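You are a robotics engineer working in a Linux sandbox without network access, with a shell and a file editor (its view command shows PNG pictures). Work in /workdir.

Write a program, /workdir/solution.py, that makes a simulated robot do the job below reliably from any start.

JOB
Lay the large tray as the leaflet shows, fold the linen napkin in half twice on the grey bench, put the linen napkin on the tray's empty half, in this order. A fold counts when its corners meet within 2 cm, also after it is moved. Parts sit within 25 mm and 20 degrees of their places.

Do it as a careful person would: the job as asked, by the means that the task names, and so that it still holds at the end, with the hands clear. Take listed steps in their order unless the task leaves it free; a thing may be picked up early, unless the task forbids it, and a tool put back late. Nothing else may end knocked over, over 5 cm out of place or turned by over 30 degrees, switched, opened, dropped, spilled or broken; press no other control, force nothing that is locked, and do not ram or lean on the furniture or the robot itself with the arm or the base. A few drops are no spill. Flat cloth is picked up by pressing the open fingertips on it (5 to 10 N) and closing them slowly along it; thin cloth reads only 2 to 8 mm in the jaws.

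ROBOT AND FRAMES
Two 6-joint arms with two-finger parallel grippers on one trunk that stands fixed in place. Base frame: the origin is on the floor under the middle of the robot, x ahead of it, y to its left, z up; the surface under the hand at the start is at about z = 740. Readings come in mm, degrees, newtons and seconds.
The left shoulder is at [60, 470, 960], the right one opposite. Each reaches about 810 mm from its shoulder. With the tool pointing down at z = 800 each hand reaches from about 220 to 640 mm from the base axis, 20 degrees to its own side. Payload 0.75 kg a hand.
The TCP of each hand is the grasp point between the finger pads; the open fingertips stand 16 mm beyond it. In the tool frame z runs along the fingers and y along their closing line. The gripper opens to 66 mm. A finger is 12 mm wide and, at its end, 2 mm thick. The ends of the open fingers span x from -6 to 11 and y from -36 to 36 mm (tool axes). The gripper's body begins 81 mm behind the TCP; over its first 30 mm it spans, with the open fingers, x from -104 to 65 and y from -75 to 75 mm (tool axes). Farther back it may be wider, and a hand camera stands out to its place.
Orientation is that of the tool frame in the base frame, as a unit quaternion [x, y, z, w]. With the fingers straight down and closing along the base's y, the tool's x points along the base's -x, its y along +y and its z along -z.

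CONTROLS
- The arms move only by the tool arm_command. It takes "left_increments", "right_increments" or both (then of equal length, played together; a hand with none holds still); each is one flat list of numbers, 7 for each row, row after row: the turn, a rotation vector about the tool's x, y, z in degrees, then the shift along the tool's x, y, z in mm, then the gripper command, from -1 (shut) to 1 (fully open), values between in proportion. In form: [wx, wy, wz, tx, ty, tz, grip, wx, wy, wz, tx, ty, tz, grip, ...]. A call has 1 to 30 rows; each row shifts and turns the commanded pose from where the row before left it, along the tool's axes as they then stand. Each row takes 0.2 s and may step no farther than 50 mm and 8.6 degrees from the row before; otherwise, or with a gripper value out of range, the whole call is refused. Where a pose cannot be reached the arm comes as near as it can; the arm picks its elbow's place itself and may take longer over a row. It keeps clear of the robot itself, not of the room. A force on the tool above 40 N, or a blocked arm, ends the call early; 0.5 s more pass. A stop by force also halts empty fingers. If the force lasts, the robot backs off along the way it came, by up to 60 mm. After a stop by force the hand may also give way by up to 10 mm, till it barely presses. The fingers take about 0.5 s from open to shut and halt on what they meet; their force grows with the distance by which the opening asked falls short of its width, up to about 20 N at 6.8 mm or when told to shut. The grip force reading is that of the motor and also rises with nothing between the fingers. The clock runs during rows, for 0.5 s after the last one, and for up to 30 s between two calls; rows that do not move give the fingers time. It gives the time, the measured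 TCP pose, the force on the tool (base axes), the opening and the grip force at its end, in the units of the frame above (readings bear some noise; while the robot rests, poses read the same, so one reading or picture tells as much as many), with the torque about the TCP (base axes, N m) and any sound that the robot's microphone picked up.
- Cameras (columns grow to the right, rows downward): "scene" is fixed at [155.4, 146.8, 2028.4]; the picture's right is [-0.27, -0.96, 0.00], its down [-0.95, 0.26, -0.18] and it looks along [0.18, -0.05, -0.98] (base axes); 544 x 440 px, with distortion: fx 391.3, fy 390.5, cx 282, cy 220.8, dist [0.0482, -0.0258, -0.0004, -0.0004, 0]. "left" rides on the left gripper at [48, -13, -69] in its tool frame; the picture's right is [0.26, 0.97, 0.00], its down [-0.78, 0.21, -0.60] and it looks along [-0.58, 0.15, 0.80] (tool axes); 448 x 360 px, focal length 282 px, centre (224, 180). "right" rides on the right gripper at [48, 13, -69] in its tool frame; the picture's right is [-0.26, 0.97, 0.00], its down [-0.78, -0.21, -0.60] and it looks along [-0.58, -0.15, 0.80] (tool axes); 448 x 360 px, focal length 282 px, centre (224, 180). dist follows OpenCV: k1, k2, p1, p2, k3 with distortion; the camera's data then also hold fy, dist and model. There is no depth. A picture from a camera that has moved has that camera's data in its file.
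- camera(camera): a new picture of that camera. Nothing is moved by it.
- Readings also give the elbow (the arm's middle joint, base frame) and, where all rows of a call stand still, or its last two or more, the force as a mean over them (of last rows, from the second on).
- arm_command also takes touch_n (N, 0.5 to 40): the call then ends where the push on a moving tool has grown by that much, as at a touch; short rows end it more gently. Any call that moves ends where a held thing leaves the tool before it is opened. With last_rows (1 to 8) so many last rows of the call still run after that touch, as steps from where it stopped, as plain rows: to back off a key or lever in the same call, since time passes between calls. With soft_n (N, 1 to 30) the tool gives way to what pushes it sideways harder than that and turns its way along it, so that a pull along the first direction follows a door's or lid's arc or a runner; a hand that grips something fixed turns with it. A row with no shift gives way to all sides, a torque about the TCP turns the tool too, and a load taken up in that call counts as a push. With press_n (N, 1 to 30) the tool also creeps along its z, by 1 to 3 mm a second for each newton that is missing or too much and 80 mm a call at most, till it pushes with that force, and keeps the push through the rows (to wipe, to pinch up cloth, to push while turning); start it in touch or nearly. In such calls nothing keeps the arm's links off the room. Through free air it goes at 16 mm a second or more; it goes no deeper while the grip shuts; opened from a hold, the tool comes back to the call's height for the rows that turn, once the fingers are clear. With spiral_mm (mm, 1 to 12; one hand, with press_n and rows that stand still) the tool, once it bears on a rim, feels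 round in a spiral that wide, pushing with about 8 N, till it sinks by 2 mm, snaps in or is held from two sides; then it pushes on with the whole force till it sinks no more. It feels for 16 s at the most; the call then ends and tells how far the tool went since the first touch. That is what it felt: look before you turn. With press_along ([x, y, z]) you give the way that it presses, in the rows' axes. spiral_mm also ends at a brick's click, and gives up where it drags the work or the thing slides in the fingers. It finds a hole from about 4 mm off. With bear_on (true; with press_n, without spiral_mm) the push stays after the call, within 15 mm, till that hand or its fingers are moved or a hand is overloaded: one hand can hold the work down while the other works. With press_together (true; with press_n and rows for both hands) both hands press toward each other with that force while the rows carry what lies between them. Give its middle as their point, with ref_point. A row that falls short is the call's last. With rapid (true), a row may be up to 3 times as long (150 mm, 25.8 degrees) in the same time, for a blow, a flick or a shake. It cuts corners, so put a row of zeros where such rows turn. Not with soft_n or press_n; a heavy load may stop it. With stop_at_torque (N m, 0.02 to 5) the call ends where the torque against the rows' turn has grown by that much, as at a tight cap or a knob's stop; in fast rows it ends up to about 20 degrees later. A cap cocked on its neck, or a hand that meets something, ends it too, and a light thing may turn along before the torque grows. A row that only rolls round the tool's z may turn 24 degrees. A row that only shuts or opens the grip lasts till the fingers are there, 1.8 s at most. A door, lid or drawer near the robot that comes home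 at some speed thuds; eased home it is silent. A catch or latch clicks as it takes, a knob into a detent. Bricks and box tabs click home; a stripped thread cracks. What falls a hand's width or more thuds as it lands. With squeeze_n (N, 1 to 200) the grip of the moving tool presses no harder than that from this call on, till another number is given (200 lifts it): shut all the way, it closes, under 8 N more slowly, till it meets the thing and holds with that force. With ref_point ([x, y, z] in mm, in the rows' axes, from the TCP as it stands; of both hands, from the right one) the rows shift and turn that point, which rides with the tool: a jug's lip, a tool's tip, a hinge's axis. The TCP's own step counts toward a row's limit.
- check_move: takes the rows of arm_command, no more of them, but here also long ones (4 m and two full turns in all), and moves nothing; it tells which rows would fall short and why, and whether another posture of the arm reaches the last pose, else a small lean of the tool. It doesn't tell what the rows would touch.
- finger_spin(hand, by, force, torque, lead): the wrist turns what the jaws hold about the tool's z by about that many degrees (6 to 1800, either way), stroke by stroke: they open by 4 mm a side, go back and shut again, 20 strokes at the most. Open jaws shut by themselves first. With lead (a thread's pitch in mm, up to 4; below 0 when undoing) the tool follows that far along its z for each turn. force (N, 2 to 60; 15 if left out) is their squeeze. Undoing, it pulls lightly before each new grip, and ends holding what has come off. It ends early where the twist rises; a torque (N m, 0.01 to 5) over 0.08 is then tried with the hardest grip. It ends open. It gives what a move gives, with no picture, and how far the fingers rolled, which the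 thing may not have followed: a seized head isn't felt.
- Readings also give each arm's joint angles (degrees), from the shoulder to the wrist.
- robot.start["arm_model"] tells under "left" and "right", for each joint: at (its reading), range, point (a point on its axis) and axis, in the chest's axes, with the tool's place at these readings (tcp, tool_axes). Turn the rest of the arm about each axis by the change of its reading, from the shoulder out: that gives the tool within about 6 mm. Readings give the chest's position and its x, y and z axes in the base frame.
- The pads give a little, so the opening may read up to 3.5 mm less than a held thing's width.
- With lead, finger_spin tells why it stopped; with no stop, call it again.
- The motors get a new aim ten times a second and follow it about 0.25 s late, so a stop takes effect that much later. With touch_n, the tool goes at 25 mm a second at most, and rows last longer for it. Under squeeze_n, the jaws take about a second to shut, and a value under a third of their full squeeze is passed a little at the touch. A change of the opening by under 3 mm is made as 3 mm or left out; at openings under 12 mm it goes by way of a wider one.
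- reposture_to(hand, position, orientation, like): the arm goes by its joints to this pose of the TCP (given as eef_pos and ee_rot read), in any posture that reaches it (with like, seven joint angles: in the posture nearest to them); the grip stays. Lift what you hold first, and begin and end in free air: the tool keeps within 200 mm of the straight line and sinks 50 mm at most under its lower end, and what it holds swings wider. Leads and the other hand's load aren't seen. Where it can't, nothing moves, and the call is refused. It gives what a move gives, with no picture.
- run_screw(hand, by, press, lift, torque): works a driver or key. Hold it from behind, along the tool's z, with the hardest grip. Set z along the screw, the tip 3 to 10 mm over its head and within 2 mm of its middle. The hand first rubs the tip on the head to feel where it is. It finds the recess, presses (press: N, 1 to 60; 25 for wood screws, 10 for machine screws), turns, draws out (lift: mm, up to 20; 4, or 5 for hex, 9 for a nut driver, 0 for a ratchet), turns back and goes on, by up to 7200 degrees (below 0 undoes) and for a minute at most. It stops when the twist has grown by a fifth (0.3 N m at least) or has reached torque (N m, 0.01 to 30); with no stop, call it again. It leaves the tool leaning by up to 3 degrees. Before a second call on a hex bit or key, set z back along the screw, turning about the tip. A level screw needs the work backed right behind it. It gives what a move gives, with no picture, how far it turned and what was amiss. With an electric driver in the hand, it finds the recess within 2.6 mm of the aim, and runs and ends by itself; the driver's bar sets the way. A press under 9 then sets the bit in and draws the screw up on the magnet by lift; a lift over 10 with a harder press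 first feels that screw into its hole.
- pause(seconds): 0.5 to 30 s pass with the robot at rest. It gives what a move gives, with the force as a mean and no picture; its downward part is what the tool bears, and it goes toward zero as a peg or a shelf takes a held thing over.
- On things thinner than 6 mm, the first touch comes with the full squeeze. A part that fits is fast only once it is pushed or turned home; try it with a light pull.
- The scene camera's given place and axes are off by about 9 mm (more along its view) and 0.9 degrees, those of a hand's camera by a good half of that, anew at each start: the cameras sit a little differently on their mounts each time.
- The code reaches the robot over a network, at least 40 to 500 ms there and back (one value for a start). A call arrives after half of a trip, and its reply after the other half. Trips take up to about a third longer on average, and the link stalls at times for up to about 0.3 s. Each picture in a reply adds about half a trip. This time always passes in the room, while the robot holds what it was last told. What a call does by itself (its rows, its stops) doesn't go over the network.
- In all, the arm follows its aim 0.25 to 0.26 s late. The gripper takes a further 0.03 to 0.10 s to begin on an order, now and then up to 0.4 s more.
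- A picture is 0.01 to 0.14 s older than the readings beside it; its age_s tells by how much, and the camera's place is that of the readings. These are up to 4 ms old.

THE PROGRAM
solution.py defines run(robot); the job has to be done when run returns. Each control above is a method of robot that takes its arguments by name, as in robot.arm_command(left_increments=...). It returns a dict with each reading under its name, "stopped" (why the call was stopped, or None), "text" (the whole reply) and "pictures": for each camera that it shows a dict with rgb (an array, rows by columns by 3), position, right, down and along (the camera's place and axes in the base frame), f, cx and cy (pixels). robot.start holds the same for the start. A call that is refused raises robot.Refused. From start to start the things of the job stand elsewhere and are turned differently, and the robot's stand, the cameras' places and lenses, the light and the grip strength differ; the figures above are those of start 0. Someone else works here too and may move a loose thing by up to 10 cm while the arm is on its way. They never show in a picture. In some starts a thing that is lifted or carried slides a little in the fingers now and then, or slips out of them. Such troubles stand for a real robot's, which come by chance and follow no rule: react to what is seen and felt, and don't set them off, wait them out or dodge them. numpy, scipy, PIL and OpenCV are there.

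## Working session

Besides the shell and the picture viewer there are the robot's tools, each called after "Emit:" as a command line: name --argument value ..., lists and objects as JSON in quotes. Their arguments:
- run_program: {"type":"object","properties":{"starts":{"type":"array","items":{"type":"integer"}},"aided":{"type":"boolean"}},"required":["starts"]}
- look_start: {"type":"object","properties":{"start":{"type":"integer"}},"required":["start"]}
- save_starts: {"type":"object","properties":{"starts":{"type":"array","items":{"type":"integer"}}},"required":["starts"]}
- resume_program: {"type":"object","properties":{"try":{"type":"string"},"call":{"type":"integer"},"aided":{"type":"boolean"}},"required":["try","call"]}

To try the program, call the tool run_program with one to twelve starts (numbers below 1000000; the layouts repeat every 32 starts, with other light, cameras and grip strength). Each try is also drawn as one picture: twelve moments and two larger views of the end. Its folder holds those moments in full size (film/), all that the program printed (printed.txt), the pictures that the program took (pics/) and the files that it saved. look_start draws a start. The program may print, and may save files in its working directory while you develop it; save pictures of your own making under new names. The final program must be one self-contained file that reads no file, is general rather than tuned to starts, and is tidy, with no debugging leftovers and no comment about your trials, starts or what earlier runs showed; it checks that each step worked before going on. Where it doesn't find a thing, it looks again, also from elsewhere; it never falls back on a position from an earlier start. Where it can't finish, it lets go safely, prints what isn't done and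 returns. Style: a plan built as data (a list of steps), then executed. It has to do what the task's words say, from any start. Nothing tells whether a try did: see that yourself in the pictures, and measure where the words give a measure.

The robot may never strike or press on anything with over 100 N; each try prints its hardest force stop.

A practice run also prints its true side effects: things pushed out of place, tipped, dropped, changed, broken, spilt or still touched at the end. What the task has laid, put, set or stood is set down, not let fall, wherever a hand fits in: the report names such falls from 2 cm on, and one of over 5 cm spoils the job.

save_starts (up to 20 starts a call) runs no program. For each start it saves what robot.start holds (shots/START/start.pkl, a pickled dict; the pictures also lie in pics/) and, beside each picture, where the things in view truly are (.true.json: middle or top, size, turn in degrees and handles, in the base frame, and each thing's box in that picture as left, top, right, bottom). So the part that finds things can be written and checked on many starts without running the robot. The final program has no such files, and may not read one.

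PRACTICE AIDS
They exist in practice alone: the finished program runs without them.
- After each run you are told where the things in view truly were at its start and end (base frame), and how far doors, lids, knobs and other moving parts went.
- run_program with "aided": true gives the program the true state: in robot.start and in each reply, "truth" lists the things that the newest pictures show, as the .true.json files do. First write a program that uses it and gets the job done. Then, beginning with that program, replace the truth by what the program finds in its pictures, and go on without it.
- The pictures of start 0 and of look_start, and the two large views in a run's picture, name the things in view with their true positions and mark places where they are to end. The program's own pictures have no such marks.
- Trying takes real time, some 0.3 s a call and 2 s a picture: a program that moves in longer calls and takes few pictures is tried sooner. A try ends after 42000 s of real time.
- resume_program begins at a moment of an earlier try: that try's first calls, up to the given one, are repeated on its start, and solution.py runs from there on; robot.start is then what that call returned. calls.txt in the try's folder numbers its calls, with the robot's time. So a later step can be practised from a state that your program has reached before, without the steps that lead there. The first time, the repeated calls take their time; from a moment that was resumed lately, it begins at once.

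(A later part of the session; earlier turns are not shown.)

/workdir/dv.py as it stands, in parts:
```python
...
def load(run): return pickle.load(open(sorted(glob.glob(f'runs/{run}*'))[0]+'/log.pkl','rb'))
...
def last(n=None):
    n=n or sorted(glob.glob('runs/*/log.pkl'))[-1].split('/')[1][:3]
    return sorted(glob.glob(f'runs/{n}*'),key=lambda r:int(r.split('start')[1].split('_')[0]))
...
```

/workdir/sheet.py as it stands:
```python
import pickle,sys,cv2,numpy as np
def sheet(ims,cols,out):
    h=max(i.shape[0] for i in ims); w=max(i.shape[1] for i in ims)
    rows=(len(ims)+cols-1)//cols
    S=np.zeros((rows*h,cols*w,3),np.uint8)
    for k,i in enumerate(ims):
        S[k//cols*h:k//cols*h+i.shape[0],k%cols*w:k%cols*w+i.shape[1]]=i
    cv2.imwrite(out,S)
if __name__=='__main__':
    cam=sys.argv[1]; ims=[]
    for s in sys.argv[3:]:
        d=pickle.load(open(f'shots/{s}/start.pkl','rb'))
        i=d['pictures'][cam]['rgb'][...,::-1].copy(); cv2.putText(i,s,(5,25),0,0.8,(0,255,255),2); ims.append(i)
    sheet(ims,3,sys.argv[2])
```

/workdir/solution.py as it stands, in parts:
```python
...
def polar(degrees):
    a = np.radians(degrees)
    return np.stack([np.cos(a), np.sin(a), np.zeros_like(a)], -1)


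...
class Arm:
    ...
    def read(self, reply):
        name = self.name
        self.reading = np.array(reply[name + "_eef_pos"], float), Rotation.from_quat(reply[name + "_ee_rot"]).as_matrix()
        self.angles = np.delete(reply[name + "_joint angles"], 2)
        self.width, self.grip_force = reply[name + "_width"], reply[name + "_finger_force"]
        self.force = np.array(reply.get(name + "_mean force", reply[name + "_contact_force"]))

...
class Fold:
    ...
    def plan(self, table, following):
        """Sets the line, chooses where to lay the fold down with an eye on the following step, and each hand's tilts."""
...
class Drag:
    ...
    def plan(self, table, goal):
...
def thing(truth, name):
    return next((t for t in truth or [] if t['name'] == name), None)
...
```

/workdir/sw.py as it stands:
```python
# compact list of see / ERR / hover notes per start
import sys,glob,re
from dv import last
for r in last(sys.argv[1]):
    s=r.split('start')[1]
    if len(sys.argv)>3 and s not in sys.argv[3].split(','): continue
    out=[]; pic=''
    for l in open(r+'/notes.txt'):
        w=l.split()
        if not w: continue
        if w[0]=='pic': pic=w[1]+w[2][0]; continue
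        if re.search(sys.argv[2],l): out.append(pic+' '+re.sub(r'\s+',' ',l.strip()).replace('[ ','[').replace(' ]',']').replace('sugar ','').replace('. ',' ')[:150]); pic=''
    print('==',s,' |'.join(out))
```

```bash
cd /workdir; cat runs/033_start0/solution.py | tail -40 | cut -c1-200
```

```text
def run(robot):
    table = Table(Rig(robot))
    begin(table)  # dev
    plan = make_plan(table)
    for index, (name, step, *details) in enumerate(plan):
        try:
            step(table, *details)
            done(table, name)  # dev
        except (Trouble, robot.Refused) as reason:
            print(f"Could not {name}: {reason}.")
            print("Not done:", "; ".join(entry[0] for entry in plan[index:]) + ".")
            note("TROUBLE", name, reason)  # dev
            break
    let_go_safely(table)
    snap(table.rig, "final", "scene")  # dev
def vary(k): VARIANT.update(k=k % 4)
_make_plan = make_plan
def trial(table, action, following, openings):
    rig, napkin = table.rig, table.napkin
    for opening in openings:
        table.locate(napkin)
        poses = take_aim(table, action.plan(table, following), True)
        before = cloth(rig, 'before')
        held = pinch(rig, poses, opening, action.force, action.drift)
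        snap(rig, "pinch", "left", "right"); c = cloth(rig, "pinch"); t = thing(rig.truth, 'linen napkin')
        n = polar(action.angle - 90); u = polar(action.angle); m = before.mean(0); out = []
        for arm in rig.arms:
            mine = ((before - m) @ u * arm.side > 0); far = (before - m) @ n > 0
            out.append([round(float(((before - c) @ n)[mine & far][0])), round(float(((c - before) @ n)[mine & ~far][0]))])
        w0 = [a.width for a in rig.arms]
        stopped = hold_above(rig, poses, 25, 10)
        if held and not stopped:
            stopped = rig.follow({arm: [(p + Z * 28 + u * arm.side * 4, axes)] for arm, (p, axes) in poses.items()}, step=3, rest=3)
        snap(rig, "lifted", "left", "right")
        note('TRIAL', opening, 'pitch', [action.hands[a][0] for a in rig.arms], 'drawn', out, 'top', t['top_z'] - 740, 'w', w0, [a.width for a in rig.arms], bool(stopped))
        smooth_out(rig, poses)
        c = cloth(rig, 'after'); note('TRIAL flat', gap(c, np.roll(c, 1, 0)).round().tolist(), thing(rig.truth, 'linen napkin')['top_z'] - 740)
def make_plan(table):
    plan = _make_plan(table); first, second = plan[5][2:]
    return plan[:2] + [('trial', trial, first, second, np.roll([44, 48, 52, 56], VARIANT['k']))]
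```

View /workdir/tmp/b.png

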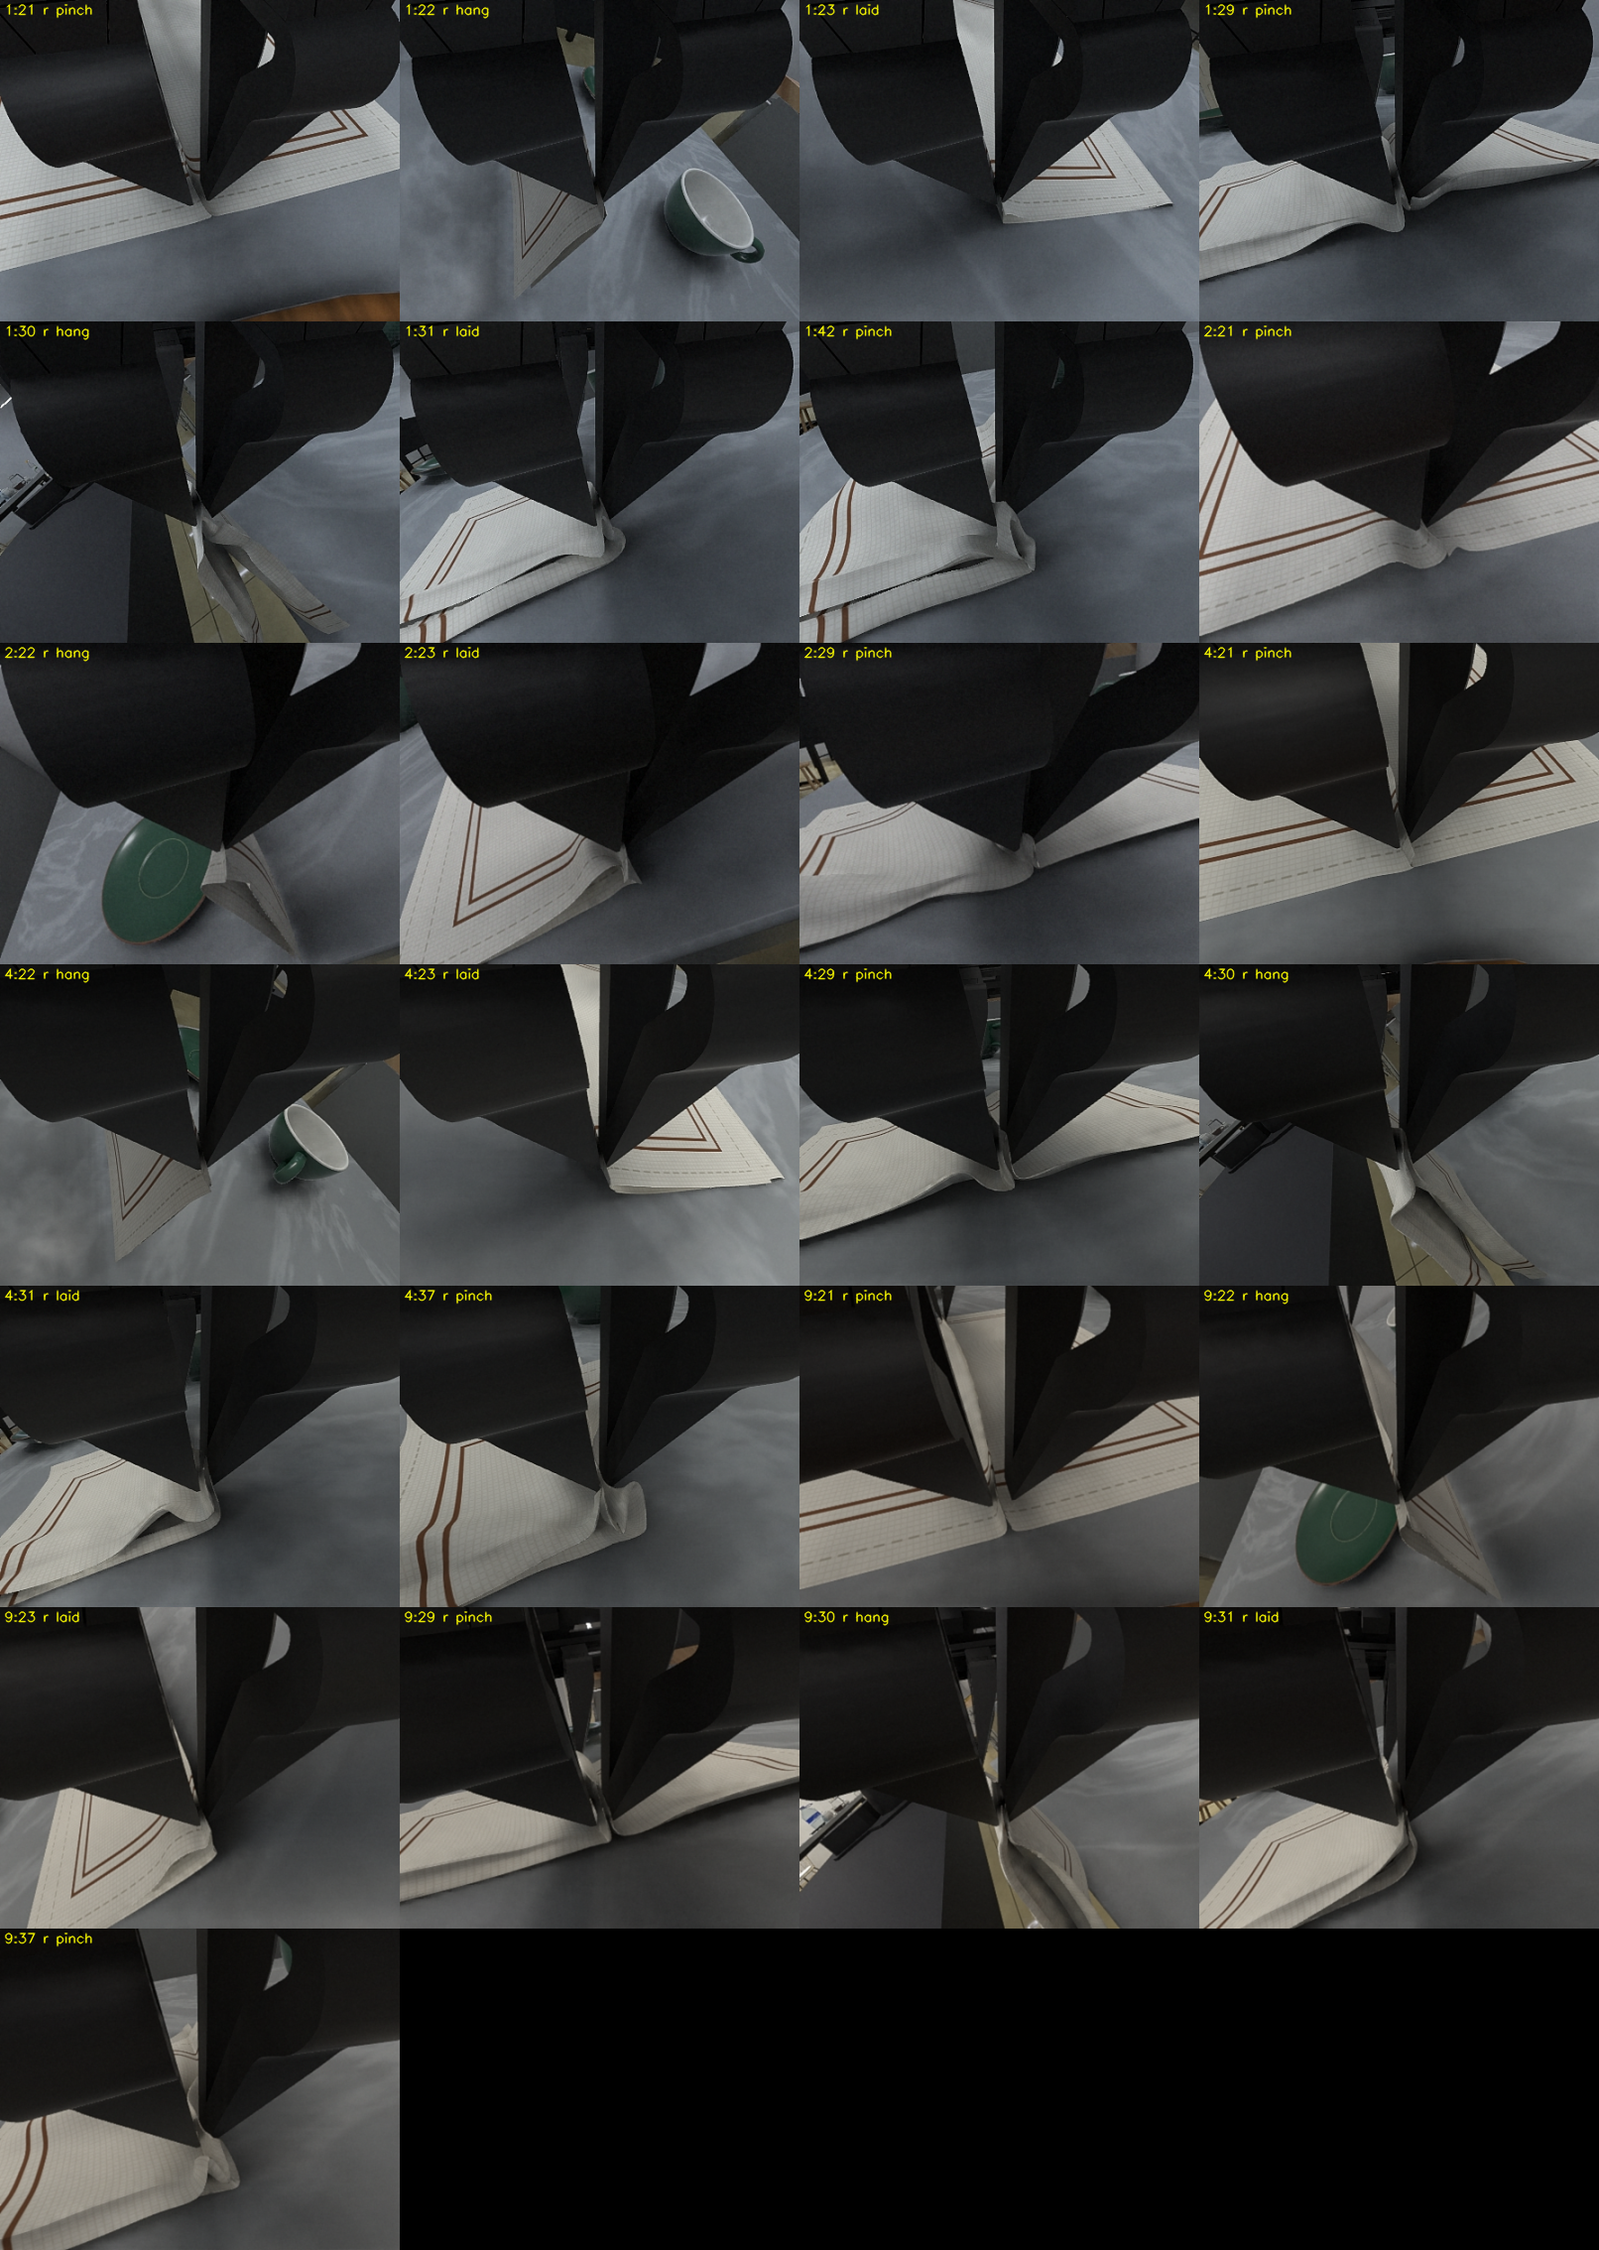

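```bash
cd /workdir && python3 sw.py 033 "TRIAL [0-9]|plan fold" | tr '|' '\n' | cut -c1-170 | head -70
```

```text
== 0 18r plan fold [398.4 -48.5 740.] 92.31 to [400 -120 740.] 165.0 [12 -30 10.] [-4 -30 -20.] ease 9.0 run 145.0 
24r TRIAL 52 pitch [(12.0), (-4.0)] drawn [[36, 25], [28, 29]] top 18.0 w [1.9, 1.9] [1.9, 1.9] False
== 1 17r plan fold [451.3 -48.8 740.] 92.11 to [400 -120 740.] 165.0 [12 -30 10.] [-4 -30 -20.] ease 9.0 run 145.0 
23r TRIAL 56 pitch [(12.0), (-4.0)] drawn [[35, 32], [39, 29]] top 12.0 w [2.0, 1.8] [2.0, 1.8] False
== 2 17r plan fold [447.8 49.4 740.] 91.79 to [440 20 740.] 15.0 [-4 30 -30.] [12 30 30.] ease 8.24 run 205.0 
23r TRIAL 56 pitch [(-4.0), (12.0)] drawn [[38, 30], [31, 38]] top 20.0 w [1.6, 1.6] [1.6, 1.6] False
== 3 17l plan fold [341.7 233.7 740.] 88.88 to [400 80 740.] 5.0 [8 20 -20.] [24 30 20.] ease 3.89 run 145.0 
23r TRIAL 56 pitch [(8.0), (24.0)] drawn [[38, 28], [28, 34]] top 22.0 w [1.7, 1.7] [1.7, 1.7] False
== 4 17r plan fold [482.3 -99.8 740.] 92.98 to [400 -120 740.] 165.0 [16 -30 20.] [-4 -30 -20.] ease 8.77 run 145.0 
23r TRIAL 52 pitch [(16.0), (-4.0)] drawn [[32, 22], [28, 27]] top 21.0 w [1.7, 1.7] [1.7, 1.7] False
== 5 19r plan fold [400.4 -2.7 740.] 91.59 to [420 40 740.] 15.0 [-4 30 -20.] [12 30 30.] ease 9.0 run 175.0 
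25r TRIAL 56 pitch [(-4.0), (12.0)] drawn [[39, 28], [24, 30]] top 14.0 w [1.8, 6.6] [1.8, 1.8] False
== 7 17r plan fold [444.4 -152.2 740.] 92.11 to [400 -120 740.] 175.0 [16 -30 10.] [-4 -30 -20.] ease 3.91 run 145.0 
23r TRIAL 44 pitch [(16.0), (-4.0)] drawn [[22, 32], [25, 32]] top 14.0 w [1.6, 1.8] [1.6, 1.6] False
== 9 17r plan fold [448.7 43 740.] 95.33 to [440 20 740.] 15.0 [-4 30 -30.] [12 30 30.] ease 8.67 run 205.0 
23r TRIAL 52 pitch [(-4.0), (12.0)] drawn [[23, 30], [25, 33]] top 19.0 w [1.5, 1.9] [1.5, 1.9] False
== 11 17r plan fold [383.4 14.2 740.] 93.12 to [440 20 740.] 15.0 [-4 30 -30.] [12 30 30.] ease 8.49 run 205.0 
23r TRIAL 48 pitch [(-4.0), (12.0)] drawn [[27, 27], [25, 26]] top 15.0 w [1.5, 1.5] [1.5, 1.5] False
== 15 17r plan fold [447.9 51.9 740.] 92.4 to [400 0 740.] 5.0 [-4 30 -30.] [12 30 20.] ease 6.43 run 205.0 
23r TRIAL 52 pitch [(-4.0), (12.0)] drawn [[29, 27], [27, 34]] top 11.0 w [1.5, 1.7] [1.5, 1.7] False
== 34 17r plan fold [447.8 48.7 740.] 91.67 to [440 20 740.] 15.0 [-4 30 -30.] [12 30 30.] ease 8.18 run 205.0 
23r TRIAL 52 pitch [(-4.0), (12.0)] drawn [[24, 29], [30, 33]] top 12.0 w [1.6, 2.0] [1.6, 2.0] False
== 43 17r plan fold [384.9 14.6 740.] 93.27 to [440 20 740.] 15.0 [-4 30 -30.] [12 30 30.] ease 8.52 run 205.0 
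23r TRIAL 48 pitch [(-4.0), (12.0)] drawn [[25, 25], [25, 24]] top 14.0 w [1.7, 1.7] [1.7, 1.7] False
```

```bash
cd /workdir && cat > t33.py <<'E'
# fold 2: per corner, how far it is drawn in by the pinch, and its distance from the hands' line afterwards
from dv import *
import re
def own(l):
    t=thing(l['truth'],'linen napkin'); return None if not t else A(t['own_corners'])[:,:2]
def nums(s): return [float(x) for x in re.findall(r'-?\d+\.?\d*',s)]
def spread(c): return round(np.linalg.norm(c[:,None]-c,axis=2).max())
for run in sys.argv[1:]:
  for r in last(run):
    s=r.split('start')[1]
    if not glob.glob(r+'/log.pkl'): continue
    L=pickle.load(open(r+'/log.pkl','rb')); N=open(r+'/notes.txt').read().split('\n')
    laid=[i for i,l in enumerate(L) if l['tag']=='laid']
    if len(laid)<2: continue
    pos={int(l.split()[1]):k for k,l in enumerate(N) if l.startswith('pic ')}
    info=[]
    for i in laid[:2]:
        before=N[:pos[i]]; line=[l for l in before if l.startswith('plan fold')][-1]; plan=nums(line)
        mid,ang,end,eang=A(plan[:2]),plan[3],A(plan[4:6]),plan[7]
        p=max(k for k in range(i) if L[k]['tag']=='pinch'); cp=next(own(L[k]) for k in (p,p-1) if own(L[k]) is not None)
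        c0=next(own(L[k]) for k in range(p-2,0,-1) if own(L[k]) is not None)
        j=next((k for k in range(i+1,len(L)) if L[k]['tag'].startswith('locate nap') and own(L[k]) is not None),None)
        c=own(L[j]); n0,n1=polar(ang-90)[:2],polar(eang-90)[:2]; way=np.sign((end-c.mean(0))@n1); ahead=n1*way
        top=((cp-mid)@n0*way<0); info.append(top)
    upper=info[0]; order=[top&upper,top&~upper,~top&upper,~top&~upper]
    sg=np.where(top,1,-1)
    drawn=((cp-c0)@n0*way*sg); length=-((c0-mid)@n0*way*sg)
    pin=[l for l in before if l.startswith('REL pinch')][-2:]; w=[nums(l.split(' w ')[1])[0] for l in pin]
    ref=c[order[3]][0]; B=np.c_[-ahead,polar(eang)[:2]]
    print(run,f'{s:>3}','len',[round(length[m][0]) for m in order],'drawn',[round(drawn[m][0]) for m in order],'rest',[round((length-drawn)[m][0]) for m in order],'w',w,'final along',[round(((c-ref)@B)[m][0,0]) for m in order[:3]],'tang',[round(((c-ref)@B)[m][0,1]) for m in order[:3]],'=',spread(c))
E
python3 t33.py 029 030 031 032 034; grep -h "second = Fold\|first = Fold" runs/029_start0/solution.py runs/030_start12/solution.py runs/031_start40/solution.py runs/032_start0/solution.py
```

```text
029   0 len [138, 137, 143, 143] drawn [15, 14, 9, 9] rest [123, 123, 133, 133] w [32.3, 33.0] final along [21, 72, 27] tang [92, 44, 84] = 94
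029   1 len [141, 140, 138, 140] drawn [31, 33, 26, 27] rest [110, 108, 112, 112] w [3.8, 5.0] final along [-6, -5, -5] tang [-6, 3, -1] = 9
029   2 len [132, 138, 137, 142] drawn [25, 26, 29, 34] rest [107, 112, 108, 108] w [3.6, 3.6] final along [2, 9, -8] tang [-7, -2, 8] = 20
029   3 len [139, 142, 140, 138] drawn [26, 25, 26, 27] rest [114, 117, 115, 112] w [2.0, 2.0] final along [9, 16, -4] tang [3, -3, 11] = 24
029   6 len [142, 143, 138, 137] drawn [32, 33, 37, 35] rest [111, 111, 101, 103] w [1.9, 3.3] final along [-1, 1, -15] tang [-13, -13, 15] = 32
029  10 len [138, 140, 142, 140] drawn [34, 31, 36, 26] rest [105, 109, 106, 114] w [1.9, 2.2] final along [4, 9, -5] tang [7, 5, 11] = 15
030  12 len [141, 143, 139, 137] drawn [29, 30, 35, 34] rest [112, 113, 104, 103] w [3.1, 2.1] final along [9, 11, 3] tang [-8, -12, 1] = 16
030  13 len [142, 140, 138, 140] drawn [31, 37, 31, 30] rest [112, 103, 107, 110] w [1.8, 1.8] final along [-6, -12, -14] tang [7, 9, 13] = 19
030  14 len [135, 135, 146, 145] drawn [33, 31, 29, 27] rest [102, 104, 117, 118] w [2.0, 3.5] final along [3, 4, 1] tang [11, 5, 16] = 16
030  15 len [137, 138, 143, 141] drawn [33, 33, 33, 31] rest [104, 105, 109, 110] w [2.0, 2.1] final along [2, 10, -4] tang [4, 0, 6] = 15
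030  32 len [137, 138, 143, 142] drawn [29, 28, 32, 37] rest [107, 110, 111, 106] w [1.9, 1.9] final along [9, 12, -1] tang [-1, -1, 3] = 13
030  33 len [140, 140, 141, 139] drawn [33, 33, 34, 36] rest [107, 107, 107, 103] w [2.0, 3.8] final along [5, 10, -3] tang [1, -4, 7] = 17
030  34 len [135, 138, 145, 142] drawn [30, 30, 43, 50] rest [106, 108, 102, 92] w [2.3, 2.0] final along [11, 22, 4] tang [-5, -7, 5] = 23
030  35 len [137, 141, 143, 139] drawn [28, 29, 30, 36] rest [109, 112, 113, 103] w [5.1, 2.1] final along [7, 12, -2] tang [6, -2, 7] = 17
030  36 len [137, 141, 143, 139] drawn [29, 31, 36, 35] rest [108, 110, 106, 104] w [4.3, 2.0] final along [11, 18, 4] tang [-11, -15, -2] = 23
030  37 len [141, 142, 139, 138] drawn [31, 32, 38, 35] rest [111, 110, 101, 104] w [1.7, 2.0] final along [10, 18, 1] tang [-4, -4, 4] = 19
031  40 len [141, 144, 139, 136] drawn [31, 32, 24, 26] rest [109, 112, 115, 110] w [3.9, 2.0] final along [-7, 1, 3] tang [3, -2, -4] = 12
031  41 len [144, 143, 136, 137] drawn [30, 30, 22, 24] rest [114, 113, 113, 113] w [3.7, 2.8] final along [-17, -17, -11] tang [13, 15, 18] = 23
031  42 len [138, 139, 143, 142] drawn [34, 32, 30, 29] rest [103, 107, 113, 113] w [1.9, 3.6] final along [-5, -5, 4] tang [4, 9, -2] = 14
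031  43 len [142, 142, 138, 113] drawn [32, 30, 30, 29] rest [110, 112, 107, 84] w [2.0, 2.2] final along [22, 29, 19] tang [51, 47, 46] = 56
031  45 len [143, 143, 137, 137] drawn [32, 31, 25, 24] rest [112, 111, 112, 113] w [2.0, 2.2] final along [-10, -7, -74] tang [12, 12, -2] = 74
031  46 len [136, 137, 145, 143] drawn [35, 36, 28, 27] rest [101, 101, 116, 116] w [1.9, 1.9] final along [0, -1, 3] tang [8, 10, 5] = 10
031  65 len [141, 134, 138, 144] drawn [34, 33, 35, 32] rest [107, 101, 103, 112] w [2.0, 2.0] final along [-23, -21, -9] tang [9, 18, 10] = 28
031  67 len [137, 139, 143, 141] drawn [37, 31, 32, 33] rest [100, 108, 112, 108] w [2.9, 3.6] final along [-8, 5, -2] tang [5, -2, 5] = 15
031  70 len [143, 145, 137, 136] drawn [32, 32, 25, 26] rest [111, 112, 111, 110] w [2.0, 2.0] final along [-11, -2, -3] tang [13, 7, 6] = 17
031  71 len [135, 135, 145, 146] drawn [30, 31, 29, 28] rest [105, 104, 116, 118] w [3.6, 4.0] final along [-25, -17, -10] tang [19, 16, 5] = 31
032   0 len [137, 138, 143, 142] drawn [32, 31, 28, 28] rest [106, 107, 115, 114] w [5.4, 4.8] final along [-5, 0, -3] tang [3, -2, 1] = 7
032   2 len [137, 137, 142, 142] drawn [36, 32, 34, 30] rest [101, 105, 108, 112] w [2.0, 2.2] final along [0, 6, -8] tang [11, 7, 13] = 15
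032   3 len [140, 137, 140, 143] drawn [26, 25, 30, 27] rest [114, 112, 110, 116] w [2.0, 2.0] final along [-15, -14, -13] tang [-11, 1, 12] = 23
032   4 len [139, 138, 141, 142] drawn [31, 31, 29, 29] rest [108, 107, 112, 113] w [1.7, 2.0] final along [-11, -10, -7] tang [3, 6, 3] = 12
032   5 len [141, 141, 139, 139] drawn [34, 33, 29, 27] rest [107, 108, 110, 112] w [1.8, 2.2] final along [1, 4, -4] tang [-1, 1, 5] = 9
032  15 len [136, 139, 144, 141] drawn [31, 34, 26, 31] rest [105, 105, 119, 111] w [2.0, 2.8] final along [0, 3, 6] tang [0, 1, -4] = 7
034   1 len [141, 141, 139, 139] drawn [23, 33, 28, 30] rest [118, 108, 112, 110] w [2.0, 2.1] final along [-4, -10, -5] tang [-4, 14, -10] = 25
034   3 len [139, 140, 141, 140] drawn [18, 20, 23, 22] rest [121, 120, 118, 118] w [1.7, 2.0] final along [1, 2, -9] tang [-25, -5, -1] = 26
034   4 len [139, 141, 141, 139] drawn [35, 37, 27, 30] rest [103, 103, 115, 109] w [2.0, 2.3] final along [-6, -4, -3] tang [-10, -1, -12] = 12
034   9 len [144, 146, 135, 134] drawn [21, 35, 28, 36] rest [123, 111, 108, 98] w [1.9, 4.2] final along [10, 8, 5] tang [-20, -2, -13] = 22
034  11 len [110, 105, 123, 117] drawn [29, 34, 33, 31] rest [81, 70, 90, 86] w [2.3, 2.7] final along [-5, -12, -2] tang [-4, 10, -1] = 16
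034  34 len [138, 135, 143, 145] drawn [25, 31, 21, 27] rest [113, 104, 121, 118] w [1.6, 2.0] final along [-9, -6, -15] tang [-10, 7, 6] = 17
    first = Fold(half=124, inset=16, opening=40, glide=60, low=7, taut=1,
    second = Fold(half=48, inset=13, opening=VARIANT["w2"], glide=100, low=13, taut=2,
    first = Fold(half=124, inset=16, opening=40, glide=60, low=7, taut=1,
    second = Fold(half=48, inset=13, opening=VARIANT["w2"], glide=100, low=13, taut=2,
    first = Fold(half=124, inset=16, opening=40, biases=(2, 1.5), glide=60, low=7, taut=1,
    second = Fold(half=48, inset=VARIANT["inset"], opening=54, biases=(4.2, 2.4), glide=100, low=13, taut=2,
    first = Fold(half=124, inset=16, opening=40, biases=(2, 1.5), low=7, taut=1,
    second = Fold(half=48, inset=15, opening=54, biases=VARIANT["biases"], low=13, taut=2,
```

```bash
cd /workdir && python3 t32.py 029 030 | cut -c1-190; for r in 029 030 031 032 034; do echo == $r; python3 sw.py $r "REL pinch|plan fold|RESULT fold the napkin in half [0-9]" | python3 -c "
import sys,re
for l in sys.stdin:
    s=l.split()[1]; l=l.split('RESULT')[0]; w=re.findall(r'REL pinch (\w) level (\S+) (\S+) shift (\S+) (\S+) z (\S+) F (\S+) w (\S+)',l)
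    bad=[x for x in w if float(x[-1])<0.7]
    if bad: print(s,bad)
"; done
```

```text
029 0 run 145 drawn in top/bottom [[26, 21], [21, 18]] hang z top/bot ([758.0, 757.0], [747.0, 755.0]) laid [12, -5] after [3, -7] len bottom 109
029 1 run 145 drawn in top/bottom [[20, 24], [22, 25]] hang z top/bot ([763.0, 764.0], [754.0, 754.0]) laid [-6, -6] after [-8, -7] len bottom 113
029 2 run 145 drawn in top/bottom [[23, 22], [23, 19]] hang z top/bot ([753.0, 752.0], [749.0, 750.0]) laid [4, -3] after [5, -3] len bottom 109
029 3 run 145 drawn in top/bottom [[24, 23], [26, 22]] hang z top/bot ([756.0, 763.0], [763.0, 750.0]) laid [3, 2] after [2, 2] len bottom 107
029 6 run 145 drawn in top/bottom [[19, 23], [27, 27]] hang z top/bot ([754.0, 766.0], [764.0, 755.0]) laid [7, 2] after [4, 2] len bottom 109
029 10 run 145 drawn in top/bottom [[25, 30], [27, 22]] hang z top/bot ([756.0, 751.0], [750.0, 755.0]) laid [5, 2] after [5, 3] len bottom 102
030 12 run 145 drawn in top/bottom [[28, 29], [28, 27]] hang z top/bot ([762.0, 763.0], [761.0, 756.0]) laid [4, -2] after [2, -4] len bottom 106
030 13 run 145 drawn in top/bottom [[22, 21], [21, 26]] hang z top/bot ([755.0, 759.0], [755.0, 752.0]) laid [1, 3] after [-1, 2] len bottom 115
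030 14 run 145 drawn in top/bottom [[28, 24], [28, 24]] hang z top/bot ([754.0, 747.0], [750.0, 755.0]) laid [11, 8] after [11, 9] len bottom 98
030 15 run 145 drawn in top/bottom [[26, 21], [25, 22]] hang z top/bot ([756.0, 758.0], [751.0, 752.0]) laid [4, -2] after [1, -2] len bottom 107
030 32 run 145 drawn in top/bottom [[23, 25], [21, 20]] hang z top/bot ([753.0, 750.0], [746.0, 748.0]) laid [4, 2] after [2, 1] len bottom 109
030 33 run 145 drawn in top/bottom [[20, 19], [21, 20]] hang z top/bot ([753.0, 759.0], [757.0, 754.0]) laid [8, 3] after [5, 1] len bottom 113
030 34 run 145 drawn in top/bottom [[24, 26], [20, 24]] hang z top/bot ([754.0, 761.0], [755.0, 747.0]) laid [-1, -3] after [-1, -2] len bottom 113
030 35 run 145 drawn in top/bottom [[28, 29], [25, 20]] hang z top/bot ([756.0, 754.0], [764.0, 752.0]) laid [3, 10] after [3, 8] len bottom 103
030 36 run 145 drawn in top/bottom [[27, 27], [26, 24]] hang z top/bot ([758.0, 763.0], [761.0, 751.0]) laid [5, -5] after [3, -5] len bottom 108
030 37 run 145 drawn in top/bottom [[27, 27], [22, 19]] hang z top/bot ([759.0, 756.0], [750.0, 751.0]) laid [2, -5] after [1, -5] len bottom 115
== 029
== 030
== 031
== 032
7 [('l', '0.1', '0.0', '0.8', '1.5', '0.3', '11', '0.0')]
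11 [('r', '-0.2', '-0.2', '-0.3', '-0.3', '0.2', '16', '0.0')]
== 034
```

```bash
cd /workdir && python3 - <<'E'
import pickle,sys,glob,collections
from dv import *
keys=collections.Counter()
for r in sorted(glob.glob('runs/02[89]_start*')+glob.glob('runs/03*_start*')):
    try: C=pickle.load(open(r+'/calls.pkl','rb'))
    except Exception: continue
    for i,c in enumerate(C):
        for k,v in c['reply'].items():
            keys[k]+=1
            if 'reach' in k:
                n=k.split()[0]; a=c['arms'][n]
                print(r,i,c['reply']['time_s'],round(c['reply']['time_s']-C[i-1]['reply']['time_s'],1),c['tag'],n,v[:110],'| lag',round(np.linalg.norm(a['aim'][0]-a['reading'][0])),a['reading'][0])
print([ (k,v) for k,v in keys.items() if v<3000])
E
cat dry.py | head -90; cat t29.py
```

```text
runs/030_start35 1 9.4 5.8 calibrate left row 12 (row 12: the arm would meet the robot's body; short by 10.0 mm and 3.0 degrees) | lag 12 [136.4 378.1 934.3]
runs/033_start0 44 150.8 1.9  left row 1 (row 1: the arm can't take that pose from this posture; short by 0.0 mm and 3.0 degrees) | lag 29 [397.9  67.6 758.6]
runs/033_start2 36 128.5 1.8  right row 1 (row 1: the arm can't take that pose from this posture; short by 0.0 mm and 3.0 degrees) | lag 29 [452.6 -66.1 761. ]
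runs/033_start34 43 152.5 2.2  right row 1 (row 1: the arm can't take that pose from this posture; short by 0.0 mm and 3.0 degrees) | lag 30 [453.1 -66.3 761.2]
runs/033_start5 41 171.8 2.0  right row 1 (row 1: the arm can't take that pose from this posture; short by 0.0 mm and 3.0 degrees) | lag 27 [ 404.  -120.   760.3]
runs/033_start5 48 184.2 2.6  right row 1 (row 1: the arm can't take that pose from this posture; short by 0.0 mm and 3.0 degrees) | lag 26 [ 402.8 -121.   760.1]
runs/034_start43 27 112.1 2.3  left row 7 (row 7: joint 2 at its end (1 is at the shoulder); short by 7.0 mm and 1.0 degrees) | lag 135 [517.6 129.3 853.3]
[('stopped in row 5 (left hand)', 5), ('stopped in row 3 (left hand)', 8), ('stopped in row 3 (right hand)', 89), ('stopped in row 9 (right hand)', 10), ('stopped in row 10 (right hand)', 4), ('stopped in row 12 (right hand)', 5), ('stopped in row 4 (right hand)', 35), ('stopped in row 2 (right hand)', 6), ('stopped in row 9 (left hand)', 2), ('stopped in row 6 (right hand)', 5), ('stopped in row 7 (right hand)', 1), ('stopped in row 4 (left hand)', 2), ('stopped in row 2 (left hand)', 1), ('stopped in row 8 (right hand)', 3), ('stopped in row 5 (right hand)', 3), ('left hand out of reach, approached as far as the arm can', 3), ('stopped in row 13 (right hand)', 2), ('stopped in row 11 (right hand)', 1), ('right hand out of reach, approached as far as the arm can', 4)]
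"""Kinematic dry run of solution.py with perception replaced by the start's truth and the program's own beliefs."""
import sys,os,time
from fake import *
for n in sys.argv[1:]:
    G={'__name__':'sol'}; exec(compile(open('solution.py').read(),'solution.py','exec'),G)
    f=Fake(int(n),G); T=f.start['truth']; A=np.array
    def see(self,th,view,around,reach):
        if th.centre is None:
            p=G['true_place'](T,th.name); b=G['thing'](T,'grey bench')['top']
            if th.name=='tray': p=A([b[0]-170,b[1]-265,740.]),0.
            if th.name=='leaflet' and not p: p=A([780,b[1]-250,740.]),0.
            if th.name=='napkin': c=A(G['thing'](T,'linen napkin')['own_corners']); p=p[0],G['wrap'](G['heading'](c[0]-c[1]),90)
            th.centre,th.yaw=p[0],G['wrap'](p[1],th.symmetry)
            if th.name=='sugar sachet': th.holder.centre,th.holder.yaw=th.centre,th.yaw
        th.centre=G['at_height'](th.centre,self.level(th,th.centre))
        if th.name=='napkin': th.corners=th.outline(th.centre,th.yaw); th.waist=(th.corners[::2]+th.corners[1::2])/2
        return True
    G['Table'].see=see; G['Thing'].still_there=lambda *a:True; G['front_edge']=lambda t:t.tray.centre[0]-194; G['Napkin'].as_seen=lambda s,v,p:p
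    G['Napkin'].tips=lambda s,v:s.corners[1]+np.array([[-1],[1]])*G['polar'](s.yaw+45)*(10 if setattr(s,'n',getattr(s,'n',0)+1) or s.n%2 else 3)
    G['calibrate']=lambda t:see(t,t.napkin,0,0,0)
    G['report']=lambda *a:0
    os.chdir('tmp'); t0=time.time(); G['run'](f); os.chdir('..')
    print(n,'t',round(f.t),'calls',f.calls,f'cpu {time.time()-t0:.0f}')
    for x in G['NOTES']:
        if x.startswith(('Trace','plan','TROUBLE','option')): print('    ',x.split('tool')[0][:900 if x[0]=='T' else 150])
# tips at the open corner from the close-ups
from dv import *
import re,json
def tips(self, view):
    corner = self.corners[1]
    points = grid(corner, 48, 0.5, corner[2] - 1).reshape(193, 193, 3)
    white = sample(np.where(np.isnan(view.colours["light"]), np.nan, cv2.GaussianBlur(view.rgb.min(2), (0, 0), 0.6)), view.project(points))
    beside = self.blocks()[0].beside(points)
    parts = ndimage.label(white > (np.nanmedian(white[beside < -8]) + np.nanpercentile(white[beside > 12], 75)) / 2)[0]
    cloth = ndimage.binary_fill_holes(parts == np.bincount(parts[parts > 0]).argmax())
    share = ndimage.gaussian_filter(np.where(np.isnan(white), np.nan, cloth), 6, truncate=2)
    tips = points[cloth & (share < 0.42) & (gap(points, corner) < 36)]
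    print(np.nanmin(share[cloth]).round(2), end=' '); return tips, white, cloth, points
ims=[]
for r in last(sys.argv[1]):
    s=r.split('start')[1]; L=pickle.load(open(r+'/log.pkl','rb')); N=open(r+'/notes.txt').read().split('\n')
    pos={int(l.split()[1]):k for k,l in enumerate(N) if l.startswith('pic ')}
    for i,l in enumerate(L):
        if l['tag']!='close up': continue
        c=A(json.loads([x for x in N[:pos[i]] if x.startswith('corners')][-1][8:].split(']] ')[0]+']]'))
        n=Napkin(); n.folds=2; n.corners=np.c_[c,np.full(4,742.5)]; n.centre=at_height(n.corners.mean(0),740); n.yaw=heading(c[0]-c[1]+c[3]-c[2])
        v=view_of(l); t,white,cl,pts=tips(n,v)
        across=polar(n.yaw+45); k=t@across; a,b=t[k.argmin()],t[k.argmax()]
        own=A(thing(l['truth'],'linen napkin')['own_corners']); B=np.c_[across,polar(n.yaw+135)]
        print(s,'seen',((b-a)@B).round(),round(gap(a,b)),'true',((own[np.argsort(own@across)]-a)@B).round().astype(int).tolist(),round(pdist(own).max()))
        im=cv2.cvtColor(np.nan_to_num(white).astype(np.uint8),cv2.COLOR_GRAY2BGR); im=cv2.resize(im,None,fx=2,fy=2,interpolation=cv2.INTER_CUBIC)
        px=lambda p:((p-pts[0,0])[...,[1,0]]*2)
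        cs=cv2.findContours(cv2.resize(cl.astype(np.uint8),None,fx=2,fy=2,interpolation=cv2.INTER_NEAREST),cv2.RETR_EXTERNAL,cv2.CHAIN_APPROX_NONE)[0]; cv2.drawContours(im,cs,-1,(255,128,0),1)
        dots(im,px(t),(0,0,255),2,1); dots(im,px(own),(0,200,0),2,2.5); cv2.putText(im,s,(4,14),0,0.5,(0,255,255),1); ims.append(im)
sheet(ims,5,'tmp/a.png')
```

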